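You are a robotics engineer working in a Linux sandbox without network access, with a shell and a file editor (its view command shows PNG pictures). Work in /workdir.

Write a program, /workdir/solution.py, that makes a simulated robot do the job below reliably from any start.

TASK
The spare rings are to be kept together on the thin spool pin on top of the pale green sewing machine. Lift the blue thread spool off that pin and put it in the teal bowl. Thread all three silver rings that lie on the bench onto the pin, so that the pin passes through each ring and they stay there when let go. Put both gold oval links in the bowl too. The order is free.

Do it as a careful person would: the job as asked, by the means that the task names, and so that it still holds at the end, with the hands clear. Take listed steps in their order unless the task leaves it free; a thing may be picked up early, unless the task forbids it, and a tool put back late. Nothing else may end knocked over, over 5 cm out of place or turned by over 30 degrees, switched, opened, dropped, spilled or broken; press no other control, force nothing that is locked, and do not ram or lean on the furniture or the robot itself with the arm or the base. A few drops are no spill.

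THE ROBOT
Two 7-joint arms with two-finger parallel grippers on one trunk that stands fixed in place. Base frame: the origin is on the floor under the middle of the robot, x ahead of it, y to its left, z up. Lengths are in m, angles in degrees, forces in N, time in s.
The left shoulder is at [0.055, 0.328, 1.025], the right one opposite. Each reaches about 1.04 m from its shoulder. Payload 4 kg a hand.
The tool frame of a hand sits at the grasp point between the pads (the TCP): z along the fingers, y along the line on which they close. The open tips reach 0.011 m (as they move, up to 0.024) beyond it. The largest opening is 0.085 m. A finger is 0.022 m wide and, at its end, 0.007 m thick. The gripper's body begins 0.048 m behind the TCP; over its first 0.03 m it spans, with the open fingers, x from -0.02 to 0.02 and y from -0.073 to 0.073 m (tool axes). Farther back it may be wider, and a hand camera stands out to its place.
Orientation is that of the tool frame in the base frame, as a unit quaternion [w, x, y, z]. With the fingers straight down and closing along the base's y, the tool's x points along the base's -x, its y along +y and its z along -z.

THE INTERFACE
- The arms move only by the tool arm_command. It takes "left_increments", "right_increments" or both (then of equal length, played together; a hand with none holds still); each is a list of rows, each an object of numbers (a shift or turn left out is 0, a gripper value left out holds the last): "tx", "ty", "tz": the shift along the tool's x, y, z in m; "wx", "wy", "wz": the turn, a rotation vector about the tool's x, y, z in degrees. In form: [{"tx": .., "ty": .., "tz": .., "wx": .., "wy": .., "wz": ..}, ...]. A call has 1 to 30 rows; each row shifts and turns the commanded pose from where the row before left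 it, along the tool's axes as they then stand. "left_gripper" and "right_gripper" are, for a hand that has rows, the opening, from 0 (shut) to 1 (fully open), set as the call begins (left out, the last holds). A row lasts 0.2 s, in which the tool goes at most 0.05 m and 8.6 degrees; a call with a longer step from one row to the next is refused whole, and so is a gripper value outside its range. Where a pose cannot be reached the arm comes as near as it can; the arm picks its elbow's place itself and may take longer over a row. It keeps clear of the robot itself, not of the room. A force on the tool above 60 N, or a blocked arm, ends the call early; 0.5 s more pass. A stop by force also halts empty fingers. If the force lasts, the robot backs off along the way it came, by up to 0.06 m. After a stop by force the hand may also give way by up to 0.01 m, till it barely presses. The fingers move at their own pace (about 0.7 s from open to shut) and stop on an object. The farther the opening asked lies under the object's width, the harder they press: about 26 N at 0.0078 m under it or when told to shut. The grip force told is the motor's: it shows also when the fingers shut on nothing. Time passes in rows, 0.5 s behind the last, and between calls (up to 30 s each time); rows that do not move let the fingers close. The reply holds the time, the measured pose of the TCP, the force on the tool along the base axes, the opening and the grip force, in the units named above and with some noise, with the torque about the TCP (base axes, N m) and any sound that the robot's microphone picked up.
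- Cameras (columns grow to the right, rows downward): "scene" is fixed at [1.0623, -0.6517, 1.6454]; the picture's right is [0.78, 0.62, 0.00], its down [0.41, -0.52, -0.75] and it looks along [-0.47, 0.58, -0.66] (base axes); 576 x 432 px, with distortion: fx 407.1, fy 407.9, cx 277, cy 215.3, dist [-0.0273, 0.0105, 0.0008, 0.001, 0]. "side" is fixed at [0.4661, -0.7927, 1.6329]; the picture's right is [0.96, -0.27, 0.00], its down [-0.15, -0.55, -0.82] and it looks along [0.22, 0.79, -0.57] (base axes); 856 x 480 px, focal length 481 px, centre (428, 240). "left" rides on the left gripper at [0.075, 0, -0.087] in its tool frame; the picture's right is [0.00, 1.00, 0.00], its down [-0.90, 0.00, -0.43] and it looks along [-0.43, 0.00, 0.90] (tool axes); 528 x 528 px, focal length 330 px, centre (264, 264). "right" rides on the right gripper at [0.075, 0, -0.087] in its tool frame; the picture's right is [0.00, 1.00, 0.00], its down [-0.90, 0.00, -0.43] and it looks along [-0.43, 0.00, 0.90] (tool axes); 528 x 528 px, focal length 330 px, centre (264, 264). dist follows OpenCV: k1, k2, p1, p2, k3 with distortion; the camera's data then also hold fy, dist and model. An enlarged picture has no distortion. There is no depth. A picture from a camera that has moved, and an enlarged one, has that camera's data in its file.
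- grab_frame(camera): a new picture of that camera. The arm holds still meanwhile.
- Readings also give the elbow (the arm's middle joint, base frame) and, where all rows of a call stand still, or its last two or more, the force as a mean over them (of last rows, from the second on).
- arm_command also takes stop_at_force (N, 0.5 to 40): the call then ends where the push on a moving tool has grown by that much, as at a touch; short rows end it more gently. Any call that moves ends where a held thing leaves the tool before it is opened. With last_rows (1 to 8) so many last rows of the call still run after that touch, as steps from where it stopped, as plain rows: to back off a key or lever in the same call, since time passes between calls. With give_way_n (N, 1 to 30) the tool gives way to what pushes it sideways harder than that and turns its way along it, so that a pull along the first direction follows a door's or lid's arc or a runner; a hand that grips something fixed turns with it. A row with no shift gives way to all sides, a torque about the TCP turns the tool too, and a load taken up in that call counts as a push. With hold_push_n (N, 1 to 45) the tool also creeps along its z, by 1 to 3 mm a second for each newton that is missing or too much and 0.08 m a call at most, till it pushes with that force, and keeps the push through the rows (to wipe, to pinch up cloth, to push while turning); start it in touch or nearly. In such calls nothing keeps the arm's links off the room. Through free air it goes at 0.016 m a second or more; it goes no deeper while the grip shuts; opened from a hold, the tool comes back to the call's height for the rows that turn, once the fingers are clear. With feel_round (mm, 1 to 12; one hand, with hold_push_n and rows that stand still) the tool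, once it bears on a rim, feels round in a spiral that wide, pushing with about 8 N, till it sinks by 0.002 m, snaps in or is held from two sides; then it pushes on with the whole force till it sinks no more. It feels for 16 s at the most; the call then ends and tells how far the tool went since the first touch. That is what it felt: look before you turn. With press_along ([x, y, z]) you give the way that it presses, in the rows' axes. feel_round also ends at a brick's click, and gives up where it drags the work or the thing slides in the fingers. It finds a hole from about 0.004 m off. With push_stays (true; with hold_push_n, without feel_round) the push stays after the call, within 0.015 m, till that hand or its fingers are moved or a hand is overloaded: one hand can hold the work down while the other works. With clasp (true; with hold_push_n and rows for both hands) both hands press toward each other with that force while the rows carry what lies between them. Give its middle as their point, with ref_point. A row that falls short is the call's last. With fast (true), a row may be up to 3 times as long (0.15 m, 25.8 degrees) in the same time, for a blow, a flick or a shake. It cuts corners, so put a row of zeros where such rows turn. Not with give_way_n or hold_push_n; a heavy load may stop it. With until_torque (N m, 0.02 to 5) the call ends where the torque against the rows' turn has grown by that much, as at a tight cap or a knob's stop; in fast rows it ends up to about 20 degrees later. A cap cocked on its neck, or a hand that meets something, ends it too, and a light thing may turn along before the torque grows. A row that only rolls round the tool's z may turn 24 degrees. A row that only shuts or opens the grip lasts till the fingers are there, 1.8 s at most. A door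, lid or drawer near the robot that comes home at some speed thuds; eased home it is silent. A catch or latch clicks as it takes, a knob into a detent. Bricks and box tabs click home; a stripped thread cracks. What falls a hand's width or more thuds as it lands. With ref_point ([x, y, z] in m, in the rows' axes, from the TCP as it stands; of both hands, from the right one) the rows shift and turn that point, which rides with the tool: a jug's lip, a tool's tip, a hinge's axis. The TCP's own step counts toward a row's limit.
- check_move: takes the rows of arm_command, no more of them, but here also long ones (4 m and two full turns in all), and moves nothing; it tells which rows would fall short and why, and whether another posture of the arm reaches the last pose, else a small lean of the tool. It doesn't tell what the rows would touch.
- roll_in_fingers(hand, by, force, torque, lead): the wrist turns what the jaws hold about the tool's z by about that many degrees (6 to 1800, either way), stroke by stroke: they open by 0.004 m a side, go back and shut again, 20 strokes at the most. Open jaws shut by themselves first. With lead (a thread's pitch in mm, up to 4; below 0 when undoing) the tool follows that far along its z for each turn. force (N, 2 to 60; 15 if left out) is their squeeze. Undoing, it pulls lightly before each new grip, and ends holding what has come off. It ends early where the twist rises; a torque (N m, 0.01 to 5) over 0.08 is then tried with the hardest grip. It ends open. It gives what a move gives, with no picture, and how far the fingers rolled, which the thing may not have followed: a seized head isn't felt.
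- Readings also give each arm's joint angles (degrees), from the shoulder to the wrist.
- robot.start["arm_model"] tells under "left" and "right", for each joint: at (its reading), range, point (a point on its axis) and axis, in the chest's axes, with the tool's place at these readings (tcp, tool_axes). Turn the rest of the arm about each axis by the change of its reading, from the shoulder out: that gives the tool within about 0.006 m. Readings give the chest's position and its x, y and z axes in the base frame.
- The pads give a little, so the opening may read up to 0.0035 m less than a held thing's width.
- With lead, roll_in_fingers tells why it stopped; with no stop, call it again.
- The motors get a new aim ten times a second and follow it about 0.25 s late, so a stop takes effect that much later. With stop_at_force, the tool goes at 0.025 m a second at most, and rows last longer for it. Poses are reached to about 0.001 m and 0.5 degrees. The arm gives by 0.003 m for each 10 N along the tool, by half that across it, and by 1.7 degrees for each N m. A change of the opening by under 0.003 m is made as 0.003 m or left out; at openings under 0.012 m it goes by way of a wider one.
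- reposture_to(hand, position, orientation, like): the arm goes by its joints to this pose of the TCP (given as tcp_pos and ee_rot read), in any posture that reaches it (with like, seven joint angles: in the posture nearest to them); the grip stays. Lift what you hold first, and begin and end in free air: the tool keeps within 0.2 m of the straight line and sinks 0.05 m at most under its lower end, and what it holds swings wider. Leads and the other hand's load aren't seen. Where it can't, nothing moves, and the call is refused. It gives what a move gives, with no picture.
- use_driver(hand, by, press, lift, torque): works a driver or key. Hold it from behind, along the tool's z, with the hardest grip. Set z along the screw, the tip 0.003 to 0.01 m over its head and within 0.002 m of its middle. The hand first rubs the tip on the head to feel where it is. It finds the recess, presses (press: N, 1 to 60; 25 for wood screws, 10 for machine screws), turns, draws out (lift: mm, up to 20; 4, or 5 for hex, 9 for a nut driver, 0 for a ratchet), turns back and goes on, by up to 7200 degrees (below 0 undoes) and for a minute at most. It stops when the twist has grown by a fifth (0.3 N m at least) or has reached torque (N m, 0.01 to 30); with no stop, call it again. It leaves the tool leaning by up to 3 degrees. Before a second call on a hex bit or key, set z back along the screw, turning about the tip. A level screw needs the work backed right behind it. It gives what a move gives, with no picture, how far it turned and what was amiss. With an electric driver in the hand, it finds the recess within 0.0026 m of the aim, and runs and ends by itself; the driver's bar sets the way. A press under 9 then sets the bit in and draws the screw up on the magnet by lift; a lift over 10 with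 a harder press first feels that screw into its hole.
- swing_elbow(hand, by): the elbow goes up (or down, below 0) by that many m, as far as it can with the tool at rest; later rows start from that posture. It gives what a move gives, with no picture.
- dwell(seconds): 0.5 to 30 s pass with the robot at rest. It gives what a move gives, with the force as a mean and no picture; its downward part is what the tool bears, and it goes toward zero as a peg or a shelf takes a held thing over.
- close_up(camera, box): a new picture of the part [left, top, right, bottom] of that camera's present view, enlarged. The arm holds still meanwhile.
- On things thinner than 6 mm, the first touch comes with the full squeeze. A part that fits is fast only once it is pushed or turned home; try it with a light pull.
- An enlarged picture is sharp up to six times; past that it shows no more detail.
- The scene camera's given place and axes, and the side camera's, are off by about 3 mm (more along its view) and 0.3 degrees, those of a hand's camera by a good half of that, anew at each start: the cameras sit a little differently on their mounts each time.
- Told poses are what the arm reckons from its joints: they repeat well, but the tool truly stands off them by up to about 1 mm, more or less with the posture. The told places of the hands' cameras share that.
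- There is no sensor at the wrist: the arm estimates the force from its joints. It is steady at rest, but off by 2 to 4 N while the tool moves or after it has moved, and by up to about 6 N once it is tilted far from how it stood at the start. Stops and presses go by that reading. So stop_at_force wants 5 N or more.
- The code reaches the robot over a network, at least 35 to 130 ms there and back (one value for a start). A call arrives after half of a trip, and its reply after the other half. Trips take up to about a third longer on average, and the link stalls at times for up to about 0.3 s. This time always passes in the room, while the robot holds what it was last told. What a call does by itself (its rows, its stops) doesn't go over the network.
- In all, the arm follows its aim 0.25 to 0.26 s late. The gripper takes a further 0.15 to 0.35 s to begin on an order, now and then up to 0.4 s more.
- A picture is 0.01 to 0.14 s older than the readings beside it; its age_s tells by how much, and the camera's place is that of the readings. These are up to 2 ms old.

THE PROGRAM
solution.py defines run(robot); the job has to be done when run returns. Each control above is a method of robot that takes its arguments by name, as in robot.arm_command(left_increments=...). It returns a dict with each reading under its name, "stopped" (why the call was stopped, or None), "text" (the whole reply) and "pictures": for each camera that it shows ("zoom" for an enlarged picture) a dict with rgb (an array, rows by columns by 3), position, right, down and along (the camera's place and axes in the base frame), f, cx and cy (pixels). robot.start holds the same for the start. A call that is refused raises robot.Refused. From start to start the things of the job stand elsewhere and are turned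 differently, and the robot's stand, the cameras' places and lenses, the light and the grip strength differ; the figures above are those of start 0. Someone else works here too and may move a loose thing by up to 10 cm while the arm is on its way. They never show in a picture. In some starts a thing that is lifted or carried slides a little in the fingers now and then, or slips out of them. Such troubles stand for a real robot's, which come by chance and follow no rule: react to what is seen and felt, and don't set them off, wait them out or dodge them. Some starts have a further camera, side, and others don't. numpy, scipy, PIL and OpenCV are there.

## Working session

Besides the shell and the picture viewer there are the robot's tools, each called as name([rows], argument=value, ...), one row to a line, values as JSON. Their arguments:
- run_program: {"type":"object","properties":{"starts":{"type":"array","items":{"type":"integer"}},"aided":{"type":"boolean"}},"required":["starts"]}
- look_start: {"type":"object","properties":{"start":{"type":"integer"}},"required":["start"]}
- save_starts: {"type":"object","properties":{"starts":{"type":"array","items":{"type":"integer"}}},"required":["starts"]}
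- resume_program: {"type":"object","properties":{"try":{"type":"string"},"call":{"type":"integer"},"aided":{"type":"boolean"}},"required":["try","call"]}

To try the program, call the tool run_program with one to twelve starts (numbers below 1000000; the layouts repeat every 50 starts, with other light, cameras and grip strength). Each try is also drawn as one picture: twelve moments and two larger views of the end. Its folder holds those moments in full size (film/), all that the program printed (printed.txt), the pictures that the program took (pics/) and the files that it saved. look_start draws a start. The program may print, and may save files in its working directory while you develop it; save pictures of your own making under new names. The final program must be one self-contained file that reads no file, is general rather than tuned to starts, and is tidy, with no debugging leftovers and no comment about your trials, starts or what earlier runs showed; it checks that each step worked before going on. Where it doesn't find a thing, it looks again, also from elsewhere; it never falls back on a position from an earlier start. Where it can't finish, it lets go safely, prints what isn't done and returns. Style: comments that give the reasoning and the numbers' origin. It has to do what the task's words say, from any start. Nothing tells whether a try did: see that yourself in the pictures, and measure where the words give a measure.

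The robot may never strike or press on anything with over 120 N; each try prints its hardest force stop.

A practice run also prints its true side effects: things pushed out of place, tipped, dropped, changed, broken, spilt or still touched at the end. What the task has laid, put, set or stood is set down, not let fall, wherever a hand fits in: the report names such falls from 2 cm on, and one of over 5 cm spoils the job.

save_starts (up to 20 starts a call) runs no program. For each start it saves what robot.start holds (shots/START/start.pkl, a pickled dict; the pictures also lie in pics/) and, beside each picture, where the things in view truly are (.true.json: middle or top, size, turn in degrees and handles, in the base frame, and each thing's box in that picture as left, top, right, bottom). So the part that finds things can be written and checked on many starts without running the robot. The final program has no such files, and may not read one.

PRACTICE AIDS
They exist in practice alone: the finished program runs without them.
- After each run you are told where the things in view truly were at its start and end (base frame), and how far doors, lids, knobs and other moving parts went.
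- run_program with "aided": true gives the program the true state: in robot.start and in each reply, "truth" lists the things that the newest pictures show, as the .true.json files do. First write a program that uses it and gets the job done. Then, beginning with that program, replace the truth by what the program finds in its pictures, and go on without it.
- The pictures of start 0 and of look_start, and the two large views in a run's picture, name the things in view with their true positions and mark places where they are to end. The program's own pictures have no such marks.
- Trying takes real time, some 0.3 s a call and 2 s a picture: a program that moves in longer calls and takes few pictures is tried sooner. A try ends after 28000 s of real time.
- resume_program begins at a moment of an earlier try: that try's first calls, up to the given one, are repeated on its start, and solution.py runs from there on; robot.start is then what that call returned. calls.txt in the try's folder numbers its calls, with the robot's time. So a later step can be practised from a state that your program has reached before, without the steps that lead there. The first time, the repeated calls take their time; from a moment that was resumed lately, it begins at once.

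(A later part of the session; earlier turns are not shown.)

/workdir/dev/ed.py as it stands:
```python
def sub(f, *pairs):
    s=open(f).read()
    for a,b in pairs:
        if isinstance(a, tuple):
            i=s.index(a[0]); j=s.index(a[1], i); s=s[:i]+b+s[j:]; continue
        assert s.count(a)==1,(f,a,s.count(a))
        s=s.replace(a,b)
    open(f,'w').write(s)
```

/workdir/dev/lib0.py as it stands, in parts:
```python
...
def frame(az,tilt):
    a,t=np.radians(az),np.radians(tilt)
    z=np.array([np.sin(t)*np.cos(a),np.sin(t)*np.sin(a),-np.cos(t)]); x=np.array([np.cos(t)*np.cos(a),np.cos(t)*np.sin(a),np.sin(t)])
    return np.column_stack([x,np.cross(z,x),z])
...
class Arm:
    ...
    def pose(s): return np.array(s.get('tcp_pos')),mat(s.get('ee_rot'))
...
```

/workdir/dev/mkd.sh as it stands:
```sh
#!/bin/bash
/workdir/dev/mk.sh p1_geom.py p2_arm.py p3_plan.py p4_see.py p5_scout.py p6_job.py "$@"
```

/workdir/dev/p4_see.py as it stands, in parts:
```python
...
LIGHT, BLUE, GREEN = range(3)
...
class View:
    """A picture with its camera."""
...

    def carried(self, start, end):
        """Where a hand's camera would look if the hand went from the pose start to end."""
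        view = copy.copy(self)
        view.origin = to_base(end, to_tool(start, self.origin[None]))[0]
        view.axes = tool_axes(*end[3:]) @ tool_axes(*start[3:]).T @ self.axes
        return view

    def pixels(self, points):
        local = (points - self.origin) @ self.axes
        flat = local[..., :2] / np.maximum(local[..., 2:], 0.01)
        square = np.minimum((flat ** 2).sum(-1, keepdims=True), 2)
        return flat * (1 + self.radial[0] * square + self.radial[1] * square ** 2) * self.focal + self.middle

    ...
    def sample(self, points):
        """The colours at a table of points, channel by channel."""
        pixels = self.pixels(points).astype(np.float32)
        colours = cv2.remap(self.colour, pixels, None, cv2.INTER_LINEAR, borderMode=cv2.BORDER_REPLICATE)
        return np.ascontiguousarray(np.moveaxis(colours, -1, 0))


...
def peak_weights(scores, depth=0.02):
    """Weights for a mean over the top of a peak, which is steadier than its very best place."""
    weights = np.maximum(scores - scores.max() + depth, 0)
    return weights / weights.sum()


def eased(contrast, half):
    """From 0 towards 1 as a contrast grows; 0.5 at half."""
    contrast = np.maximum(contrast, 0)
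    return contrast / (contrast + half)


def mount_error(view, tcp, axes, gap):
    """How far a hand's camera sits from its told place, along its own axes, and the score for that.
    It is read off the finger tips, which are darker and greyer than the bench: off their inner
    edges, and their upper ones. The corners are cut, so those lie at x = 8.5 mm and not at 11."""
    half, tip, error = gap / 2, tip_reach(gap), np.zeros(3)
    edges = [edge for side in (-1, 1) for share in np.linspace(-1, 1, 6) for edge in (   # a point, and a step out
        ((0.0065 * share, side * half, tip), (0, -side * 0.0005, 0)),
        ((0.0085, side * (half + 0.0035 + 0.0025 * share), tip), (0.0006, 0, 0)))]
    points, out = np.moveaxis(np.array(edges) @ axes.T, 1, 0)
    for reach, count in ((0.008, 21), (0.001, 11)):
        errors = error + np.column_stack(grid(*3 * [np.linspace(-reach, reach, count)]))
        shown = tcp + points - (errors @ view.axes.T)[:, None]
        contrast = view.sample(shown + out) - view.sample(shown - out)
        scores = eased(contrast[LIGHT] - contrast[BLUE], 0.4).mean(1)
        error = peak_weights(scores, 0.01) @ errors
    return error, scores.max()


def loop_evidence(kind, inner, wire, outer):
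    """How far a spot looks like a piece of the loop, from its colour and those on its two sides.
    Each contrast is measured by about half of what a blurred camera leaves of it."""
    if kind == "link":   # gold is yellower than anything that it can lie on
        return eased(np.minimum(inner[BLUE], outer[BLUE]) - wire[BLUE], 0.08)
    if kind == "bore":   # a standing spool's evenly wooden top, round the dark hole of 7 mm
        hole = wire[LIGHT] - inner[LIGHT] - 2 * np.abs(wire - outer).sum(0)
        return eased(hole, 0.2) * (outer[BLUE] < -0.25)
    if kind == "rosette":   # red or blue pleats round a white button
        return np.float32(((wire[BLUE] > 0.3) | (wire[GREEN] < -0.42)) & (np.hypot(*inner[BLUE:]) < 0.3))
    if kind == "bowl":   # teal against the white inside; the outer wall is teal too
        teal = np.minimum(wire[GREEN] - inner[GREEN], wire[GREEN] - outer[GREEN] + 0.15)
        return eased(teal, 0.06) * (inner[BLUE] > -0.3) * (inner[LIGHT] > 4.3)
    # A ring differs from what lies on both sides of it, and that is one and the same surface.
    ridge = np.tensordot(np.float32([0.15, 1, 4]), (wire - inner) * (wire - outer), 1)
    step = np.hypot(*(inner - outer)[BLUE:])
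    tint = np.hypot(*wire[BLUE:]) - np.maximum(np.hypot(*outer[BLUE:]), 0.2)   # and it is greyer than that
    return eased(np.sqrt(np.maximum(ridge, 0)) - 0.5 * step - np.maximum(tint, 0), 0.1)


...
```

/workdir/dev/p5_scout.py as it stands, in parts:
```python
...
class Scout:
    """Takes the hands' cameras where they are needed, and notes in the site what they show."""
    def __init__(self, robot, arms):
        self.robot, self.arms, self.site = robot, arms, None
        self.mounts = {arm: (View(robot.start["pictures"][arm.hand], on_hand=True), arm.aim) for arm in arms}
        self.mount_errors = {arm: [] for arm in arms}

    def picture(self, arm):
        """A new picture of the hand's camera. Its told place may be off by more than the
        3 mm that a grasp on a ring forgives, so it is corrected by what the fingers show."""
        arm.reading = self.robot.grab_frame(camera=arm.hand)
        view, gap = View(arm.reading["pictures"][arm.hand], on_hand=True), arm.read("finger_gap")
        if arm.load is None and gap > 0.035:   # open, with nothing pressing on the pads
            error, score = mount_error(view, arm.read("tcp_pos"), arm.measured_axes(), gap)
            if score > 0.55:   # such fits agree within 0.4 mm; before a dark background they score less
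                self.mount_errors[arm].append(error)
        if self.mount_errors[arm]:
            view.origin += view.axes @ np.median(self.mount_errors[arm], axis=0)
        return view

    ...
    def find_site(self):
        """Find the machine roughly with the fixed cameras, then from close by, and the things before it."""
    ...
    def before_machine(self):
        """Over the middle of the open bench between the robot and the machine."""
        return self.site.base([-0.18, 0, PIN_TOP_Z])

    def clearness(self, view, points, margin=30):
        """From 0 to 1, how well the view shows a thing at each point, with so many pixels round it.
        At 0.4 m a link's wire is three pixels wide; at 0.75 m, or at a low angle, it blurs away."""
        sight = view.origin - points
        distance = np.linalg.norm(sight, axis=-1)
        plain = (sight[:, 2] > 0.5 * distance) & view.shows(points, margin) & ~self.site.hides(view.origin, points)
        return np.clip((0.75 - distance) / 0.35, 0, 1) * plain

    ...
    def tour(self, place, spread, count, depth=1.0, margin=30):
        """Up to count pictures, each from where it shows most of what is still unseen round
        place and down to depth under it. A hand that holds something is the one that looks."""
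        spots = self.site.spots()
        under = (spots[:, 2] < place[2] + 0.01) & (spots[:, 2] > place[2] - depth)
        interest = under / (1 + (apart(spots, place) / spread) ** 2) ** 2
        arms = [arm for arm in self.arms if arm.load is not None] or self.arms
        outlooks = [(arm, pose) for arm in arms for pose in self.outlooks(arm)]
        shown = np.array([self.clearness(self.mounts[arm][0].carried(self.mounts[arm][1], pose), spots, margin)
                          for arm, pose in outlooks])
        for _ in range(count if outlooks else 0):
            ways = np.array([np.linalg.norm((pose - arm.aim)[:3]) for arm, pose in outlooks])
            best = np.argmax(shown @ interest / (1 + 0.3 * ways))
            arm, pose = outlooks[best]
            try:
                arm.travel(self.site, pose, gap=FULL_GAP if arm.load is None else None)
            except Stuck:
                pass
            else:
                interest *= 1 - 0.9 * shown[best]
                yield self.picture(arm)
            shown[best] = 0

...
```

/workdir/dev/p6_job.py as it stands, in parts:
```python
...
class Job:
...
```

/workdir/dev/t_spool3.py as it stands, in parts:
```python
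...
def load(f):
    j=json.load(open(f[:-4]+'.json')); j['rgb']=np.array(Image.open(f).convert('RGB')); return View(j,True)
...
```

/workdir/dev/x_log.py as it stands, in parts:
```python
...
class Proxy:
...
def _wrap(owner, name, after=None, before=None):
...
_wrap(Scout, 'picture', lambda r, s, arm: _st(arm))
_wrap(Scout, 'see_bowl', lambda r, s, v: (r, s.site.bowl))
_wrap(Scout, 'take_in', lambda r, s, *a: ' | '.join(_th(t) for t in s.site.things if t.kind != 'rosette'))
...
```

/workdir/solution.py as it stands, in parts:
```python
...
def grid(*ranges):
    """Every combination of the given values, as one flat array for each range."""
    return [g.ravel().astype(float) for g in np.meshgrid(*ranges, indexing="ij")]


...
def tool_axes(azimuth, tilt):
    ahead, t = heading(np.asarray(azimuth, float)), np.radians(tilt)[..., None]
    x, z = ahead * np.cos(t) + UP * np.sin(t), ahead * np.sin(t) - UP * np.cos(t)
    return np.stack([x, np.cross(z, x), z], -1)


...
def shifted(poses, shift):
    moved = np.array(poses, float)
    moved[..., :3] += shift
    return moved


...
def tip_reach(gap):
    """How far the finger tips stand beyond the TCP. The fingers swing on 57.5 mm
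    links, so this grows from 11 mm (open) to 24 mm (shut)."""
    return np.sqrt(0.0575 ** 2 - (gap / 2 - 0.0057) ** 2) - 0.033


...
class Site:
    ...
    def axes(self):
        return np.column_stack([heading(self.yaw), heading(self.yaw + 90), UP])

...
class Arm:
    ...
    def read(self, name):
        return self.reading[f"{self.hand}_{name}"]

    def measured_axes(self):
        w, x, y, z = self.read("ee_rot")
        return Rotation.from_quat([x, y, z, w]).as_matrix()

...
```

run_program(starts=[645,283,240,606,607,608], aided=true)

```text
start 645: the program crashed; ended at 26 s after 6 calls; force stops 0; side effects: none; picture: runs/040_start645/film.png
truly, at the start (base frame, m): thread spool middle [0.885, 0.0, 1.092], turned -90.0 degrees; bowl middle [0.678, 0.258, 0.831], turned -106.0 degrees; harness ring middle [0.79, -0.174, 0.803], turned 156.0 degrees; spool pin top [0.885, 0.0, 1.07], turned -90.0 degrees; harness ring middle [0.838, -0.289, 0.803], turned -31.0 degrees; harness ring middle [0.564, -0.02, 0.803], turned -147.0 degrees; hook link middle [0.595, -0.142, 0.802], turned 98.0 degrees; hook link middle [0.63, 0.078, 0.802], turned 56.0 degrees
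truly, at the end (base frame, m): thread spool middle [0.885, 0.0, 1.092], turned -90.0 degrees; bowl middle [0.678, 0.258, 0.831], turned -106.0 degrees; harness ring middle [0.79, -0.174, 0.803], turned 156.0 degrees; spool pin top [0.885, 0.0, 1.07], turned -90.0 degrees; harness ring middle [0.838, -0.289, 0.803], turned -31.0 degrees; harness ring middle [0.564, -0.02, 0.803], turned -147.0 degrees; hook link middle [0.595, -0.142, 0.802], turned 98.0 degrees; hook link middle [0.63, 0.078, 0.802], turned 56.0 degrees; sewing machine start button middle [0.822, -0.025, 0.9], slid to -0.0 (shut 0.0, open 0.003); sewing machine middle [0.885, 0.1, 0.955], turned -90.0 degrees; ribbon drawer middle [0.707, 0.003, 0.684], slid to 0.0 (shut 0.0, open 0.34); presser foot lifter middle [0.892, 0.261, 0.922], slid to 0.0003 (shut 0.0, open 0.03); sewing machine hand wheel middle [0.885, -0.109, 1.02], turned to -0.0 degrees (shut 0.0, open 360.0)
truly, parts that move: sewing machine start button slides from 0 (shut) to 3 (open) mm: -0 at the start, -0 to -0 on the way, -0 at the end; ribbon drawer slides from 0 (shut) to 340 (open) mm: 0 at the start, 0 to 0 on the way, 0 at the end; presser foot lifter slides from 0 (shut) to 30 (open) mm: 0.3 at the start, 0.3 to 0.3 on the way, 0.3 at the end; sewing machine hand wheel turns from 0 (shut) to 360 (open) degrees: -0 at the start, -0 to -0 on the way, -0 at the end
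Traceback (most recent call last):
  File "solution.py", line 1552, in run
    job.work()
    ~~~~~~~~^^
  File "solution.py", line 1292, in work
    self.scout.find_site()
    ~~~~~~~~~~~~~~~~~~~~^^
  File "solution.py", line 1147, in find_site
    close = list(self.tour(self.before_machine(), 0.25, 3))
  File "solution.py", line 1202, in tour
    yield self.picture(arm)
          ~~~~~~~~~~~~^^^^^
  File "solution.py", line 1589, in g
    try: r = f(*a, **k)
             ~^^^^^^^^^
  File "solution.py", line 1115, in picture
    view, gap = View(arm.reading["pictures"][arm.hand], on_hand=True), arm.read("finger_gap")
                                                                       ~~~~~~~~^^^^^^^^^^^^^^
  File "solution.py", line 349, in read
    return self.reading[f"{self.hand}_{name}"]
           ~~~~~~~~~~~~^^^^^^^^^^^^^^^^^^^^^^^
KeyError: 'left_finger_gap'

During handling of the above exception, another exception occurred:

Traceback (most recent call last):
  File "solution.py", line 1617, in run
    _run(Proxy(robot))
    ~~~~^^^^^^^^^^^^^^
  File "solution.py", line 1556, in run
    job.leave()
    ~~~~~~~~~^^
  File "solution.py", line 1540, in leave
    self.settle(self.free_hands)
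    ~~~~~~~~~~~^^^^^^^^^^^^^^^^^
  File "solution.py", line 1533, in settle
    return step()
  File "solution.py", line 1589, in g
    try: r = f(*a, **k)
             ~^^^^^^^^^
  File "solution.py", line 1513, in free_hands
    if arm.wound():
       ~~~~~~~~~^^
  File "solution.py", line 405, in wound
    angles = np.array(self.read("joint angles"))
                      ~~~~~~~~~^^^^^^^^^^^^^^^^
  File "solution.py", line 349, in read
    return self.reading[f"{self.hand}_{name}"]
           ~~~~~~~~~~~~^^^^^^^^^^^^^^^^^^^^^^^
KeyError: 'left_joint angles'

start 283: the program crashed; ended at 27 s after 6 calls; force stops 0; side effects: none; picture: runs/040_start283/film.png
truly, at the start (base frame, m): thread spool middle [0.885, -0.05, 1.092], turned -90.0 degrees; bowl middle [0.604, 0.304, 0.831], turned -90.0 degrees; harness ring middle [0.837, -0.241, 0.803], turned -146.0 degrees; spool pin top [0.885, -0.05, 1.07], turned -90.0 degrees; harness ring middle [0.739, -0.04, 0.803], turned -8.0 degrees; harness ring middle [0.547, 0.013, 0.803], turned -9.0 degrees; hook link middle [0.634, -0.103, 0.802], turned -21.0 degrees; hook link middle [0.56, 0.139, 0.802], turned 41.0 degrees
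truly, at the end (base frame, m): thread spool middle [0.885, -0.05, 1.092], turned -90.0 degrees; bowl middle [0.604, 0.304, 0.831], turned -90.0 degrees; harness ring middle [0.837, -0.241, 0.803], turned -146.0 degrees; spool pin top [0.885, -0.05, 1.07], turned -90.0 degrees; harness ring middle [0.739, -0.04, 0.803], turned -8.0 degrees; harness ring middle [0.547, 0.013, 0.803], turned -9.0 degrees; hook link middle [0.634, -0.103, 0.802], turned -21.0 degrees; hook link middle [0.56, 0.139, 0.802], turned 41.0 degrees; sewing machine start button middle [0.822, -0.075, 0.9], slid to -0.0 (shut 0.0, open 0.003); sewing machine middle [0.885, 0.05, 0.955], turned -90.0 degrees; ribbon drawer middle [0.707, -0.047, 0.684], slid to 0.0 (shut 0.0, open 0.34); presser foot lifter middle [0.892, 0.211, 0.922], slid to 0.0003 (shut 0.0, open 0.03); sewing machine hand wheel middle [0.885, -0.159, 1.02], turned to -0.0 degrees (shut 0.0, open 360.0)
truly, parts that move: sewing machine start button slides from 0 (shut) to 3 (open) mm: -0 at the start, -0 to -0 on the way, -0 at the end; ribbon drawer slides from 0 (shut) to 340 (open) mm: 0 at the start, 0 to 0 on the way, 0 at the end; presser foot lifter slides from 0 (shut) to 30 (open) mm: 0.3 at the start, 0.3 to 0.3 on the way, 0.3 at the end; sewing machine hand wheel turns from 0 (shut) to 360 (open) degrees: -0 at the start, -0 to -0 on the way, -0 at the end
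Traceback (most recent call last):
  File "solution.py", line 1552, in run
    job.work()
    ~~~~~~~~^^
  File "solution.py", line 1292, in work
    self.scout.find_site()
    ~~~~~~~~~~~~~~~~~~~~^^
  File "solution.py", line 1147, in find_site
    close = list(self.tour(self.before_machine(), 0.25, 3))
  File "solution.py", line 1202, in tour
    yield self.picture(arm)
          ~~~~~~~~~~~~^^^^^
  File "solution.py", line 1589, in g
    try: r = f(*a, **k)
             ~^^^^^^^^^
  File "solution.py", line 1115, in picture
    view, gap = View(arm.reading["pictures"][arm.hand], on_hand=True), arm.read("finger_gap")
                                                                       ~~~~~~~~^^^^^^^^^^^^^^
  File "solution.py", line 349, in read
    return self.reading[f"{self.hand}_{name}"]
           ~~~~~~~~~~~~^^^^^^^^^^^^^^^^^^^^^^^
KeyError: 'left_finger_gap'

During handling of the above exception, another exception occurred:

Traceback (most recent call last):
  File "solution.py", line 1617, in run
    _run(Proxy(robot))
    ~~~~^^^^^^^^^^^^^^
  File "solution.py", line 1556, in run
    job.leave()
    ~~~~~~~~~^^
  File "solution.py", line 1540, in leave
    self.settle(self.free_hands)
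    ~~~~~~~~~~~^^^^^^^^^^^^^^^^^
  File "solution.py", line 1533, in settle
    return step()
  File "solution.py", line 1589, in g
    try: r = f(*a, **k)
             ~^^^^^^^^^
  File "solution.py", line 1513, in free_hands
    if arm.wound():
       ~~~~~~~~~^^
  File "solution.py", line 405, in wound
    angles = np.array(self.read("joint angles"))
                      ~~~~~~~~~^^^^^^^^^^^^^^^^
  File "solution.py", line 349, in read
    return self.reading[f"{self.hand}_{name}"]
           ~~~~~~~~~~~~^^^^^^^^^^^^^^^^^^^^^^^
KeyError: 'left_joint angles'

start 240: the program crashed; ended at 27 s after 6 calls; force stops 0; side effects: none; picture: runs/040_start240/film.png
truly, at the start (base frame, m): thread spool middle [0.935, -0.05, 1.092], turned -90.0 degrees; bowl middle [0.737, 0.255, 0.831], turned -174.0 degrees; harness ring middle [0.62, -0.005, 0.803], turned -98.0 degrees; spool pin top [0.935, -0.05, 1.07], turned -90.0 degrees; harness ring middle [0.585, -0.112, 0.803], turned -90.0 degrees; harness ring middle [0.791, -0.086, 0.803], turned 96.0 degrees; hook link middle [0.78, 0.042, 0.802], turned 20.0 degrees; hook link middle [0.781, 0.134, 0.802], turned -139.0 degrees
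truly, at the end (base frame, m): thread spool middle [0.935, -0.05, 1.092], turned -90.0 degrees; bowl middle [0.737, 0.255, 0.831], turned -174.0 degrees; harness ring middle [0.62, -0.005, 0.803], turned -98.0 degrees; spool pin top [0.935, -0.05, 1.07], turned -90.0 degrees; harness ring middle [0.585, -0.112, 0.803], turned -90.0 degrees; harness ring middle [0.791, -0.086, 0.803], turned 96.0 degrees; hook link middle [0.78, 0.042, 0.802], turned 20.0 degrees; hook link middle [0.781, 0.134, 0.802], turned -139.0 degrees; unsewn rosette middle [0.724, -0.37, 0.805], turned -90.0 degrees; unsewn rosette middle [0.724, -0.5, 0.805], turned -90.0 degrees; sewing machine start button middle [0.872, -0.075, 0.9], slid to -0.0 (shut 0.0, open 0.003); sewing machine hand wheel middle [0.935, -0.159, 1.02], turned to -0.0 degrees (shut 0.0, open 360.0); ribbon drawer middle [0.757, -0.047, 0.684], slid to 0.0 (shut 0.0, open 0.34)
truly, parts that move: sewing machine start button slides from 0 (shut) to 3 (open) mm: -0 at the start, -0 to -0 on the way, -0 at the end; sewing machine hand wheel turns from 0 (shut) to 360 (open) degrees: -0 at the start, -0 to -0 on the way, -0 at the end; ribbon drawer slides from 0 (shut) to 340 (open) mm: 0 at the start, 0 to 0 on the way, 0 at the end
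Traceback (most recent call last):
  File "solution.py", line 1552, in run
    job.work()
    ~~~~~~~~^^
  File "solution.py", line 1292, in work
    self.scout.find_site()
    ~~~~~~~~~~~~~~~~~~~~^^
  File "solution.py", line 1147, in find_site
    close = list(self.tour(self.before_machine(), 0.25, 3))
  File "solution.py", line 1202, in tour
    yield self.picture(arm)
          ~~~~~~~~~~~~^^^^^
  File "solution.py", line 1589, in g
    try: r = f(*a, **k)
             ~^^^^^^^^^
  File "solution.py", line 1115, in picture
    view, gap = View(arm.reading["pictures"][arm.hand], on_hand=True), arm.read("finger_gap")
                                                                       ~~~~~~~~^^^^^^^^^^^^^^
  File "solution.py", line 349, in read
    return self.reading[f"{self.hand}_{name}"]
           ~~~~~~~~~~~~^^^^^^^^^^^^^^^^^^^^^^^
KeyError: 'right_finger_gap'

During handling of the above exception, another exception occurred:

Traceback (most recent call last):
  File "solution.py", line 1617, in run
    _run(Proxy(robot))
    ~~~~^^^^^^^^^^^^^^
  File "solution.py", line 1556, in run
    job.leave()
    ~~~~~~~~~^^
  File "solution.py", line 1540, in leave
    self.settle(self.free_hands)
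    ~~~~~~~~~~~^^^^^^^^^^^^^^^^^
  File "solution.py", line 1533, in settle
    return step()
  File "solution.py", line 1589, in g
    try: r = f(*a, **k)
             ~^^^^^^^^^
  File "solution.py", line 1513, in free_hands
    if arm.wound():
       ~~~~~~~~~^^
  File "solution.py", line 405, in wound
    angles = np.array(self.read("joint angles"))
                      ~~~~~~~~~^^^^^^^^^^^^^^^^
  File "solution.py", line 349, in read
    return self.reading[f"{self.hand}_{name}"]
           ~~~~~~~~~~~~^^^^^^^^^^^^^^^^^^^^^^^
KeyError: 'right_joint angles'

start 606: the program crashed; ended at 26 s after 6 calls; force stops 0; side effects: none; picture: runs/040_start606/film.png
truly, at the start (base frame, m): thread spool middle [0.885, -0.05, 1.092], turned -90.0 degrees; bowl middle [0.63, 0.247, 0.831], turned 114.0 degrees; harness ring middle [0.537, -0.233, 0.803], turned -166.0 degrees; spool pin top [0.885, -0.05, 1.07], turned -90.0 degrees; harness ring middle [0.838, -0.322, 0.803], turned -3.0 degrees; harness ring middle [0.57, 0.015, 0.803], turned 98.0 degrees; hook link middle [0.59, 0.089, 0.802], turned -94.0 degrees; hook link middle [0.658, 0.055, 0.802], turned -124.0 degrees
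truly, at the end (base frame, m): thread spool middle [0.885, -0.05, 1.092], turned -90.0 degrees; bowl middle [0.63, 0.247, 0.831], turned 114.0 degrees; harness ring middle [0.537, -0.233, 0.803], turned -166.0 degrees; spool pin top [0.885, -0.05, 1.07], turned -90.0 degrees; harness ring middle [0.838, -0.322, 0.803], turned -3.0 degrees; harness ring middle [0.57, 0.015, 0.803], turned 98.0 degrees; hook link middle [0.59, 0.089, 0.802], turned -94.0 degrees; hook link middle [0.658, 0.055, 0.802], turned -124.0 degrees; sewing machine start button middle [0.822, -0.075, 0.9], slid to -0.0 (shut 0.0, open 0.003); sewing machine middle [0.885, 0.05, 0.955], turned -90.0 degrees; ribbon drawer middle [0.707, -0.047, 0.684], slid to 0.0 (shut 0.0, open 0.34); presser foot lifter middle [0.892, 0.211, 0.922], slid to 0.0003 (shut 0.0, open 0.03); sewing machine hand wheel middle [0.885, -0.159, 1.02], turned to -0.0 degrees (shut 0.0, open 360.0)
truly, parts that move: sewing machine start button slides from 0 (shut) to 3 (open) mm: -0 at the start, -0 to -0 on the way, -0 at the end; ribbon drawer slides from 0 (shut) to 340 (open) mm: 0 at the start, 0 to 0 on the way, 0 at the end; presser foot lifter slides from 0 (shut) to 30 (open) mm: 0.3 at the start, 0.3 to 0.3 on the way, 0.3 at the end; sewing machine hand wheel turns from 0 (shut) to 360 (open) degrees: -0 at the start, -0 to -0 on the way, -0 at the end
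Traceback (most recent call last):
  File "solution.py", line 1552, in run
    job.work()
    ~~~~~~~~^^
  File "solution.py", line 1292, in work
    self.scout.find_site()
    ~~~~~~~~~~~~~~~~~~~~^^
  File "solution.py", line 1147, in find_site
    close = list(self.tour(self.before_machine(), 0.25, 3))
  File "solution.py", line 1202, in tour
    yield self.picture(arm)
          ~~~~~~~~~~~~^^^^^
  File "solution.py", line 1589, in g
    try: r = f(*a, **k)
             ~^^^^^^^^^
  File "solution.py", line 1115, in picture
    view, gap = View(arm.reading["pictures"][arm.hand], on_hand=True), arm.read("finger_gap")
                                                                       ~~~~~~~~^^^^^^^^^^^^^^
  File "solution.py", line 349, in read
    return self.reading[f"{self.hand}_{name}"]
           ~~~~~~~~~~~~^^^^^^^^^^^^^^^^^^^^^^^
KeyError: 'left_finger_gap'

During handling of the above exception, another exception occurred:

Traceback (most recent call last):
  File "solution.py", line 1617, in run
    _run(Proxy(robot))
    ~~~~^^^^^^^^^^^^^^
  File "solution.py", line 1556, in run
    job.leave()
    ~~~~~~~~~^^
  File "solution.py", line 1540, in leave
    self.settle(self.free_hands)
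    ~~~~~~~~~~~^^^^^^^^^^^^^^^^^
  File "solution.py", line 1533, in settle
    return step()
  File "solution.py", line 1589, in g
    try: r = f(*a, **k)
             ~^^^^^^^^^
  File "solution.py", line 1513, in free_hands
    if arm.wound():
       ~~~~~~~~~^^
  File "solution.py", line 405, in wound
    angles = np.array(self.read("joint angles"))
                      ~~~~~~~~~^^^^^^^^^^^^^^^^
  File "solution.py", line 349, in read
    return self.reading[f"{self.hand}_{name}"]
           ~~~~~~~~~~~~^^^^^^^^^^^^^^^^^^^^^^^
KeyError: 'left_joint angles'

start 607: the program crashed; ended at 27 s after 6 calls; force stops 0; side effects: none; picture: runs/040_start607/film.png
truly, at the start (base frame, m): thread spool middle [0.885, 0.0, 1.092], turned -90.0 degrees; bowl middle [0.7, 0.079, 0.831], turned -121.0 degrees; harness ring middle [0.533, -0.232, 0.803], turned -40.0 degrees; spool pin top [0.885, 0.0, 1.07], turned -90.0 degrees; harness ring middle [0.889, -0.187, 0.803], turned -179.0 degrees; harness ring middle [0.611, -0.057, 0.803], turned -116.0 degrees; hook link middle [0.533, -0.112, 0.802], turned -175.0 degrees; hook link middle [0.577, 0.176, 0.802], turned 66.0 degrees
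truly, at the end (base frame, m): thread spool middle [0.885, 0.0, 1.092], turned -90.0 degrees; bowl middle [0.7, 0.079, 0.831], turned -121.0 degrees; harness ring middle [0.533, -0.232, 0.803], turned -40.0 degrees; spool pin top [0.885, 0.0, 1.07], turned -90.0 degrees; harness ring middle [0.889, -0.187, 0.803], turned -179.0 degrees; harness ring middle [0.611, -0.057, 0.803], turned -116.0 degrees; hook link middle [0.533, -0.112, 0.802], turned -175.0 degrees; hook link middle [0.577, 0.176, 0.802], turned 66.0 degrees; sewing machine start button middle [0.822, -0.025, 0.9], slid to -0.0 (shut 0.0, open 0.003); sewing machine middle [0.885, 0.1, 0.955], turned -90.0 degrees; sewing machine hand wheel middle [0.885, -0.109, 1.02], turned to -0.0 degrees (shut 0.0, open 360.0); ribbon drawer middle [0.707, 0.003, 0.684], slid to 0.0 (shut 0.0, open 0.34); presser foot lifter middle [0.892, 0.261, 0.922], slid to 0.0003 (shut 0.0, open 0.03)
truly, parts that move: sewing machine start button slides from 0 (shut) to 3 (open) mm: -0 at the start, -0 to -0 on the way, -0 at the end; sewing machine hand wheel turns from 0 (shut) to 360 (open) degrees: -0 at the start, -0 to -0 on the way, -0 at the end; ribbon drawer slides from 0 (shut) to 340 (open) mm: 0 at the start, 0 to 0 on the way, 0 at the end; presser foot lifter slides from 0 (shut) to 30 (open) mm: 0.3 at the start, 0.3 to 0.3 on the way, 0.3 at the end
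Traceback (most recent call last):
  File "solution.py", line 1552, in run
    job.work()
    ~~~~~~~~^^
  File "solution.py", line 1292, in work
    self.scout.find_site()
    ~~~~~~~~~~~~~~~~~~~~^^
  File "solution.py", line 1147, in find_site
    close = list(self.tour(self.before_machine(), 0.25, 3))
  File "solution.py", line 1202, in tour
    yield self.picture(arm)
          ~~~~~~~~~~~~^^^^^
  File "solution.py", line 1589, in g
    try: r = f(*a, **k)
             ~^^^^^^^^^
  File "solution.py", line 1115, in picture
    view, gap = View(arm.reading["pictures"][arm.hand], on_hand=True), arm.read("finger_gap")
                                                                       ~~~~~~~~^^^^^^^^^^^^^^
  File "solution.py", line 349, in read
    return self.reading[f"{self.hand}_{name}"]
           ~~~~~~~~~~~~^^^^^^^^^^^^^^^^^^^^^^^
KeyError: 'left_finger_gap'

During handling of the above exception, another exception occurred:

Traceback (most recent call last):
  File "solution.py", line 1617, in run
    _run(Proxy(robot))
    ~~~~^^^^^^^^^^^^^^
  File "solution.py", line 1556, in run
    job.leave()
    ~~~~~~~~~^^
  File "solution.py", line 1540, in leave
    self.settle(self.free_hands)
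    ~~~~~~~~~~~^^^^^^^^^^^^^^^^^
  File "solution.py", line 1533, in settle
    return step()
  File "solution.py", line 1589, in g
    try: r = f(*a, **k)
             ~^^^^^^^^^
  File "solution.py", line 1513, in free_hands
    if arm.wound():
       ~~~~~~~~~^^
  File "solution.py", line 405, in wound
    angles = np.array(self.read("joint angles"))
                      ~~~~~~~~~^^^^^^^^^^^^^^^^
  File "solution.py", line 349, in read
    return self.reading[f"{self.hand}_{name}"]
           ~~~~~~~~~~~~^^^^^^^^^^^^^^^^^^^^^^^
KeyError: 'left_joint angles'

start 608: the program crashed; ended at 27 s after 6 calls; force stops 0; side effects: none; picture: runs/040_start608/film.png
truly, at the start (base frame, m): thread spool middle [0.885, -0.05, 1.092], turned -90.0 degrees; bowl middle [0.611, 0.213, 0.831], turned 106.0 degrees; harness ring middle [0.664, -0.139, 0.803], turned -85.0 degrees; spool pin top [0.885, -0.05, 1.07], turned -90.0 degrees; harness ring middle [0.791, -0.28, 0.803], turned -135.0 degrees; harness ring middle [0.552, -0.171, 0.803], turned -31.0 degrees; hook link middle [0.655, 0.075, 0.802], turned -112.0 degrees; hook link middle [0.743, 0.281, 0.802], turned -100.0 degrees
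truly, at the end (base frame, m): thread spool middle [0.885, -0.05, 1.092], turned -90.0 degrees; bowl middle [0.611, 0.213, 0.831], turned 106.0 degrees; harness ring middle [0.664, -0.139, 0.803], turned -85.0 degrees; spool pin top [0.885, -0.05, 1.07], turned -90.0 degrees; harness ring middle [0.791, -0.28, 0.803], turned -135.0 degrees; harness ring middle [0.552, -0.171, 0.803], turned -31.0 degrees; hook link middle [0.655, 0.075, 0.802], turned -112.0 degrees; hook link middle [0.743, 0.281, 0.802], turned -100.0 degrees; sewing machine start button middle [0.822, -0.075, 0.9], slid to -0.0 (shut 0.0, open 0.003); sewing machine middle [0.885, 0.05, 0.955], turned -90.0 degrees; ribbon drawer middle [0.707, -0.047, 0.684], slid to 0.0 (shut 0.0, open 0.34); presser foot lifter middle [0.892, 0.211, 0.922], slid to 0.0003 (shut 0.0, open 0.03); sewing machine hand wheel middle [0.885, -0.159, 1.02], turned to -0.0 degrees (shut 0.0, open 360.0)
truly, parts that move: sewing machine start button slides from 0 (shut) to 3 (open) mm: -0 at the start, -0 to -0 on the way, -0 at the end; ribbon drawer slides from 0 (shut) to 340 (open) mm: 0 at the start, 0 to 0 on the way, 0 at the end; presser foot lifter slides from 0 (shut) to 30 (open) mm: 0.3 at the start, 0.3 to 0.3 on the way, 0.3 at the end; sewing machine hand wheel turns from 0 (shut) to 360 (open) degrees: -0 at the start, -0 to -0 on the way, -0 at the end
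Traceback (most recent call last):
  File "solution.py", line 1552, in run
    job.work()
    ~~~~~~~~^^
  File "solution.py", line 1292, in work
    self.scout.find_site()
    ~~~~~~~~~~~~~~~~~~~~^^
  File "solution.py", line 1147, in find_site
    close = list(self.tour(self.before_machine(), 0.25, 3))
  File "solution.py", line 1202, in tour
    yield self.picture(arm)
          ~~~~~~~~~~~~^^^^^
  File "solution.py", line 1589, in g
    try: r = f(*a, **k)
             ~^^^^^^^^^
  File "solution.py", line 1115, in picture
    view, gap = View(arm.reading["pictures"][arm.hand], on_hand=True), arm.read("finger_gap")
                                                                       ~~~~~~~~^^^^^^^^^^^^^^
  File "solution.py", line 349, in read
    return self.reading[f"{self.hand}_{name}"]
           ~~~~~~~~~~~~^^^^^^^^^^^^^^^^^^^^^^^
KeyError: 'left_finger_gap'

During handling of the above exception, another exception occurred:

Traceback (most recent call last):
  File "solution.py", line 1617, in run
    _run(Proxy(robot))
    ~~~~^^^^^^^^^^^^^^
  File "solution.py", line 1556, in run
    job.leave()
    ~~~~~~~~~^^
  File "solution.py", line 1540, in leave
    self.settle(self.free_hands)
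    ~~~~~~~~~~~^^^^^^^^^^^^^^^^^
  File "solution.py", line 1533, in settle
    return step()
  File "solution.py", line 1589, in g
    try: r = f(*a, **k)
             ~^^^^^^^^^
  File "solution.py", line 1513, in free_hands
    if arm.wound():
       ~~~~~~~~~^^
  File "solution.py", line 405, in wound
    angles = np.array(self.read("joint angles"))
                      ~~~~~~~~~^^^^^^^^^^^^^^^^
  File "solution.py", line 349, in read
    return self.reading[f"{self.hand}_{name}"]
           ~~~~~~~~~~~~^^^^^^^^^^^^^^^^^^^^^^^
KeyError: 'left_joint angles'
```

```bash
cd /workdir/dev; python3 - <<'EOF'
import sys; sys.path.insert(0,'/workdir/dev')
from ed import sub
sub('p4_see.py',
(('    def carried(self','    def pixels(self'),'''    def moved(self, turn, shift):
        """The view with its camera turned by this matrix about the origin, and then shifted."""
        view = copy.copy(self)
        view.origin, view.axes = turn @ self.origin + shift, turn @ self.axes
        return view

'''),
(('def mount_error(','def loop_evidence'),'''def mount_error(view, gap):
    """How far a hand's camera sits from its told place, along its own axes, and the score for that.
    The view is in the tool frame. The finger tips are darker and greyer than the bench; their inner
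    and upper edges are sought. The corners are cut, so the upper ones lie at x = 8.5 mm, not at 11."""
    half, tip, error = gap / 2, tip_reach(gap), np.zeros(3)
    edges = [edge for side in (-1, 1) for share in np.linspace(-1, 1, 6) for edge in (   # a point, and a step out
        ((0.0065 * share, side * half, tip), (0, -side * 0.0005, 0)),
        ((0.0085, side * (half + 0.0035 + 0.0025 * share), tip), (0.0006, 0, 0)))]
    points, out = np.moveaxis(np.array(edges), 1, 0)
    for reach, count in ((0.008, 21), (0.001, 11)):
        errors = error + np.column_stack(grid(*3 * [np.linspace(-reach, reach, count)]))
        shown = points - (errors @ view.axes.T)[:, None]
        contrast = view.sample(shown + out) - view.sample(shown - out)
        scores = eased(contrast[LIGHT] - contrast[BLUE], 0.4).mean(1)
        error = peak_weights(scores, 0.01) @ errors
    return error, scores.max()


'''))
sub('p5_scout.py',
('''        self.mounts = {arm: (View(robot.start["pictures"][arm.hand], on_hand=True), arm.aim) for arm in arms}
        self.mount_errors = {arm: [] for arm in arms}
''','''        self.mounts = {arm: View(robot.start["pictures"][arm.hand], on_hand=True)   # in the tool frame
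                       .moved(arm.axes.T, -arm.aim[:3] @ arm.axes) for arm in arms}
        self.mount_errors = {arm: [] for arm in arms}
'''),
('''        arm.reading = self.robot.grab_frame(camera=arm.hand)
        view, gap = View(arm.reading["pictures"][arm.hand], on_hand=True), arm.read("finger_gap")
        if arm.load is None and gap > 0.035:   # open, with nothing pressing on the pads
            error, score = mount_error(view, arm.read("tcp_pos"), arm.measured_axes(), gap)
''','''        view = View(self.robot.grab_frame(camera=arm.hand)["pictures"][arm.hand], on_hand=True)
        if arm.load is None and arm.read("finger_gap") > 0.035:   # open, with nothing pressing on the pads
            self.mounts[arm].colour = view.colour
            error, score = mount_error(self.mounts[arm], arm.read("finger_gap"))
'''),
('''self.clearness(self.mounts[arm][0].carried(self.mounts[arm][1], pose), spots, margin)''','''self.clearness(self.mounts[arm].moved(tool_axes(*pose[3:]), pose[:3]), spots, margin)'''))
sub('x_log.py',("_wrap(Scout, 'see_bowl'","_wrap(_G, 'mount_error', lambda r, *a: ((1000 * r[0]).round(1), round(float(r[1]), 2)))\n_wrap(Scout, 'see_bowl'"))
EOF
./mkd.sh; cat > t_mount.py <<'EOF'
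import pickle,glob,json
exec(open('/workdir/solution.py').read())
np.set_printoptions(precision=2,suppress=True,linewidth=160)
from PIL import Image
class R: pass
O=[]
for f in sorted(glob.glob('/workdir/shots/*/start.pkl')):
    r=R(); r.start=pickle.load(open(f,'rb')); arms=[Arm(r,'left'),Arm(r,'right')]; sc=Scout(r,arms)
    O+=[[*(1000*sc.mounts[a].origin),*np.degrees(np.arcsin(sc.mounts[a].axes[:2,2])),sc.mounts[a].focal[0]] for a in arms]
O=np.array(O); print(O.mean(0),O.std(0),O.min(0),O.max(0))
pic=json.load(open('/workdir/runs/039_start645/pics/009_left.json')); pic['rgb']=np.array(Image.open('/workdir/runs/039_start645/pics/009_left.png').convert('RGB'))
r.grab_frame=lambda camera:{'pictures':{camera:pic}}
v=sc.picture(arms[0]); print(np.array(sc.mount_errors[arms[0]])*1000,(v.origin-pic['position'])*1000)
EOF
python3 t_mount.py; awk 'length>120{print FNR": "length}' ../solution.py; ./mkd.sh x_log.py
```

```text
[ 75.08  -0.05 -87.53 -25.48   0.   330.4 ] [0.69 0.64 0.43 0.06 0.07 0.  ] [ 73.8   -1.3  -88.3  -25.66  -0.2  330.4 ] [ 76.3    1.3  -86.8  -25.33   0.16 330.4 ]
[[ 0.53 -1.49  5.5 ]] [ 2.81 -1.69 -4.69]
```

```bash
cd /workdir/dev; cat > /tmp/x.py <<'EOF'

def run(robot):
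    job = Job(Proxy(robot)); scout = job.scout
    for arm in job.arms: print(arm.hand, 'start', (1000 * scout.mounts[arm].origin).round(2))
    pic = Scout.picture
    def picture(s, arm):
        p = robot.grab_frame(camera=arm.hand)['pictures'][arm.hand]
        print(arm.hand, (1000 * (np.array(p['position']) - arm.read('tcp_pos')) @ arm.measured_axes()).round(2), np.round(arm.aim, 2))
        return pic(s, arm)
    Scout.picture = picture
    for arm in job.arms: scout.picture(arm)
    scout.find_site()
    for v in scout.tour(scout.before_machine(), 0.4, 5): pass
    for arm in job.arms: print(arm.hand, (1000 * np.array(scout.mount_errors[arm])).round(1).tolist())
EOF
./mkd.sh x_log.py /tmp/x.py
```

```text
(no output)
```

run_program(starts=[645], aided=true)

```text
start 645: the program ran to its end; ended at 48 s after 32 calls; force stops 0; side effects: none; picture: runs/041_start645/film.png
truly, at the start (base frame, m): thread spool middle [0.885, 0.0, 1.092], turned -90.0 degrees; bowl middle [0.678, 0.258, 0.831], turned -106.0 degrees; harness ring middle [0.79, -0.174, 0.803], turned 156.0 degrees; spool pin top [0.885, 0.0, 1.07], turned -90.0 degrees; harness ring middle [0.838, -0.289, 0.803], turned -31.0 degrees; harness ring middle [0.564, -0.02, 0.803], turned -147.0 degrees; hook link middle [0.595, -0.142, 0.802], turned 98.0 degrees; hook link middle [0.63, 0.078, 0.802], turned 56.0 degrees
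truly, at the end (base frame, m): thread spool middle [0.885, 0.0, 1.092], turned -90.0 degrees; bowl middle [0.678, 0.258, 0.831], turned -106.0 degrees; harness ring middle [0.79, -0.174, 0.803], turned 156.0 degrees; spool pin top [0.885, 0.0, 1.07], turned -90.0 degrees; harness ring middle [0.838, -0.289, 0.803], turned -31.0 degrees; harness ring middle [0.564, -0.02, 0.803], turned -147.0 degrees; hook link middle [0.595, -0.142, 0.802], turned 98.0 degrees; hook link middle [0.63, 0.078, 0.802], turned 56.0 degrees; sewing machine middle [0.885, 0.1, 0.955], turned -90.0 degrees; sewing machine start button middle [0.822, -0.025, 0.9], slid to -0.0 (shut 0.0, open 0.003); presser foot lifter middle [0.892, 0.261, 0.922], slid to 0.0003 (shut 0.0, open 0.03); ribbon drawer middle [0.707, 0.003, 0.684], slid to 0.0 (shut 0.0, open 0.34); sewing machine hand wheel middle [0.885, -0.109, 1.02], turned to -0.0 degrees (shut 0.0, open 360.0)
truly, parts that move: sewing machine start button slides from 0 (shut) to 3 (open) mm: -0 at the start, -0 to -0 on the way, -0 at the end; ribbon drawer slides from 0 (shut) to 340 (open) mm: 0 at the start, 0 to 0 on the way, 0 at the end; presser foot lifter slides from 0 (shut) to 30 (open) mm: 0.3 at the start, 0.3 to 0.3 on the way, 0.3 at the end; sewing machine hand wheel turns from 0 (shut) to 360 (open) degrees: -0 at the start, -0 to -0 on the way, -0 at the end
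left start [ 75.83   0.2  -87.05]
right start [ 75.    0.7 -88.1]
left [ 75.73   0.2  -87.05] [   0.37    0.34    1.13 -180.     -0.11]
right [ 75.    0.7 -88. ] [   0.37   -0.34    1.13 -180.      0.  ]
left [ 74.35   0.11 -87.73] [  0.53   0.14   0.98 -21.64  45.  ]
left [ 74.86  -0.45 -87.18] [ 0.43 -0.06  1.08 -6.19 30.  ]
left [ 74.9   -1.07 -87.5 ] [ 0.63 -0.06  1.18  5.93 45.  ]
left [ 74.81  -1.04 -87.63] [ 0.54 -0.05  1.08  1.61 30.  ]
left [ 74.76  -0.04 -88.1 ] [ 0.64 -0.05  1.18  6.71 45.  ]
left [ 74.35  -0.49 -87.73] [ 0.44 -0.05  1.08 -5.   30.  ]
left [ 74.39  -0.32 -87.84] [  0.74  -0.15   0.98 -35.35  45.  ]
left [ 74.97  -0.81 -87.19] [ 0.64  0.15  0.98 22.8  45.  ]
left [[1.5, -1.1, 5.6], [1.5, -1.1, 5.6], [1.5, -1.1, 5.5], [1.5, -1.1, 5.5], [1.5, -1.1, 5.5], [1.5, -1.1, 5.6], [1.5, -1.1, 5.5], [1.5, -1.1, 5.3]]
right [[-2.5, 1.5, -4.1]]
```

```bash
cd /workdir/dev; cat > /tmp/x.py <<'EOF'

def run(robot):
    job = Job(Proxy(robot)); scout = job.scout
    pic = Scout.picture
    def picture(s, arm):
        p = robot.grab_frame(camera=arm.hand)['pictures'][arm.hand]
        a = (1000 * (np.array(p['position']) - arm.read('tcp_pos')) @ arm.measured_axes()).round(1); t0 = np.array(arm.read('tcp_pos'))
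        arm.reading = robot.dwell(seconds=1)
        q = robot.grab_frame(camera=arm.hand)['pictures'][arm.hand]
        b = (1000 * (np.array(q['position']) - arm.read('tcp_pos')) @ arm.measured_axes()).round(1)
        print(arm.hand, a, b, 'tcp moved', (1000 * (arm.read('tcp_pos') - t0)).round(1), 'cam moved', (1000 * (np.array(q['position']) - p['position'])).round(1),
              'cam-nominal', (1000 * (np.array(q['position']) - arm.read('tcp_pos') - arm.measured_axes() @ [.075, 0, -.0875])).round(1), 'tcp-aim', (1000 * (arm.read('tcp_pos') - arm.aim[:3])).round(1))
        return pic(s, arm)
    Scout.picture = picture
    for arm in job.arms: scout.picture(arm)
    scout.find_site()
    for v in scout.tour(scout.before_machine(), 0.4, 5): pass
EOF
./mkd.sh x_log.py /tmp/x.py
```

```text
(no output)
```

run_program(starts=[645], aided=true)

```text
start 645: the program ran to its end; ended at 63 s after 52 calls; force stops 0; side effects: none; picture: runs/042_start645/film.png
truly, at the start (base frame, m): thread spool middle [0.885, 0.0, 1.092], turned -90.0 degrees; bowl middle [0.678, 0.258, 0.831], turned -106.0 degrees; harness ring middle [0.79, -0.174, 0.803], turned 156.0 degrees; spool pin top [0.885, 0.0, 1.07], turned -90.0 degrees; harness ring middle [0.838, -0.289, 0.803], turned -31.0 degrees; harness ring middle [0.564, -0.02, 0.803], turned -147.0 degrees; hook link middle [0.595, -0.142, 0.802], turned 98.0 degrees; hook link middle [0.63, 0.078, 0.802], turned 56.0 degrees
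truly, at the end (base frame, m): thread spool middle [0.885, 0.0, 1.092], turned -90.0 degrees; bowl middle [0.678, 0.258, 0.831], turned -106.0 degrees; harness ring middle [0.79, -0.174, 0.803], turned 156.0 degrees; spool pin top [0.885, 0.0, 1.07], turned -90.0 degrees; harness ring middle [0.838, -0.289, 0.803], turned -31.0 degrees; harness ring middle [0.564, -0.02, 0.803], turned -147.0 degrees; hook link middle [0.595, -0.142, 0.802], turned 98.0 degrees; hook link middle [0.63, 0.078, 0.802], turned 56.0 degrees; sewing machine middle [0.885, 0.1, 0.955], turned -90.0 degrees; sewing machine start button middle [0.822, -0.025, 0.9], slid to -0.0 (shut 0.0, open 0.003); presser foot lifter middle [0.892, 0.261, 0.922], slid to 0.0003 (shut 0.0, open 0.03); ribbon drawer middle [0.707, 0.003, 0.684], slid to 0.0 (shut 0.0, open 0.34); sewing machine hand wheel middle [0.885, -0.109, 1.02], turned to -0.0 degrees (shut 0.0, open 360.0)
truly, parts that move: sewing machine start button slides from 0 (shut) to 3 (open) mm: -0 at the start, -0 to -0 on the way, -0 at the end; ribbon drawer slides from 0 (shut) to 340 (open) mm: 0 at the start, 0 to 0 on the way, 0 at the end; presser foot lifter slides from 0 (shut) to 30 (open) mm: 0.3 at the start, 0.3 to 0.3 on the way, 0.3 at the end; sewing machine hand wheel turns from 0 (shut) to 360 (open) degrees: -0 at the start, -0 to -0 on the way, -0 at the end
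left [ 75.7   0.2 -87.1] [ 75.7   0.2 -87.1] tcp moved [0. 0. 0.] cam moved [0. 0. 0.] cam-nominal [-0.7  0.2 -0.4] tcp-aim [0. 0. 0.]
right [ 75.    0.7 -88. ] [ 75.    0.7 -88. ] tcp moved [0. 0. 0.] cam moved [0. 0. 0.] cam-nominal [-0.   0.7  0.5] tcp-aim [0. 0. 0.]
left [ 74.5   0.2 -87.7] [ 74.4  -0.5 -87.7] tcp moved [-0.1  0.3  0.2] cam moved [0.1 0.9 0.1] cam-nominal [-0.3  0.6 -0.3] tcp-aim [-0.1 -0.1  0.5]
left [ 74.8  -1.  -87.4] [ 74.8  -0.9 -87.3] tcp moved [ 0.   0.1 -0.1] cam moved [ 0.   0.  -0.2] cam-nominal [ 0.   0.9 -0.3] tcp-aim [ 1.2  1.  -0.4]
left [ 74.8  -0.7 -88.1] [ 74.8  -0.9 -87.4] tcp moved [-0.9 -0.8  0.4] cam moved [-1.  -0.6 -0.1] cam-nominal [-0.2  0.8 -0.2] tcp-aim [1.1 0.7 0. ]
left [ 74.9  -0.5 -87.5] [ 74.9  -0.8 -87.5] tcp moved [0.1 0.1 0.2] cam moved [0.1 0.2 0.2] cam-nominal [-0.1  0.7 -0. ] tcp-aim [ 0.1  0.  -0.2]
left [ 74.8  -0.8 -87.5] [ 74.6  -0.7 -87.4] tcp moved [0.3 0.1 0. ] cam moved [ 0.   0.2 -0.2] cam-nominal [-0.3  0.7 -0.3] tcp-aim [ 0.1 -0.1 -0.2]
left [ 74.7  -0.6 -87.7] [ 74.6  -0.7 -87.3] tcp moved [ 0.4 -0.3  0.3] cam moved [ 0.8 -0.4 -0.2] cam-nominal [-0.1  0.7 -0.4] tcp-aim [ 0.3  0.1 -0.3]
left [ 74.2  -0.8 -88. ] [ 74.4  -0.4 -87.9] tcp moved [-0.2  0.1  0.1] cam moved [-0.4  0.   0.2] cam-nominal [-0.4  0.8 -0.2] tcp-aim [ 0.3 -0.1 -0.5]
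left [ 75.2  -0.4 -87.4] [ 75.   -0.4 -87.2] tcp moved [ 0.5 -0.1  0. ] cam moved [ 0.6 -0.5 -0.3] cam-nominal [ 0.   0.4 -0.2] tcp-aim [-0.2  0.1 -0.1]
```

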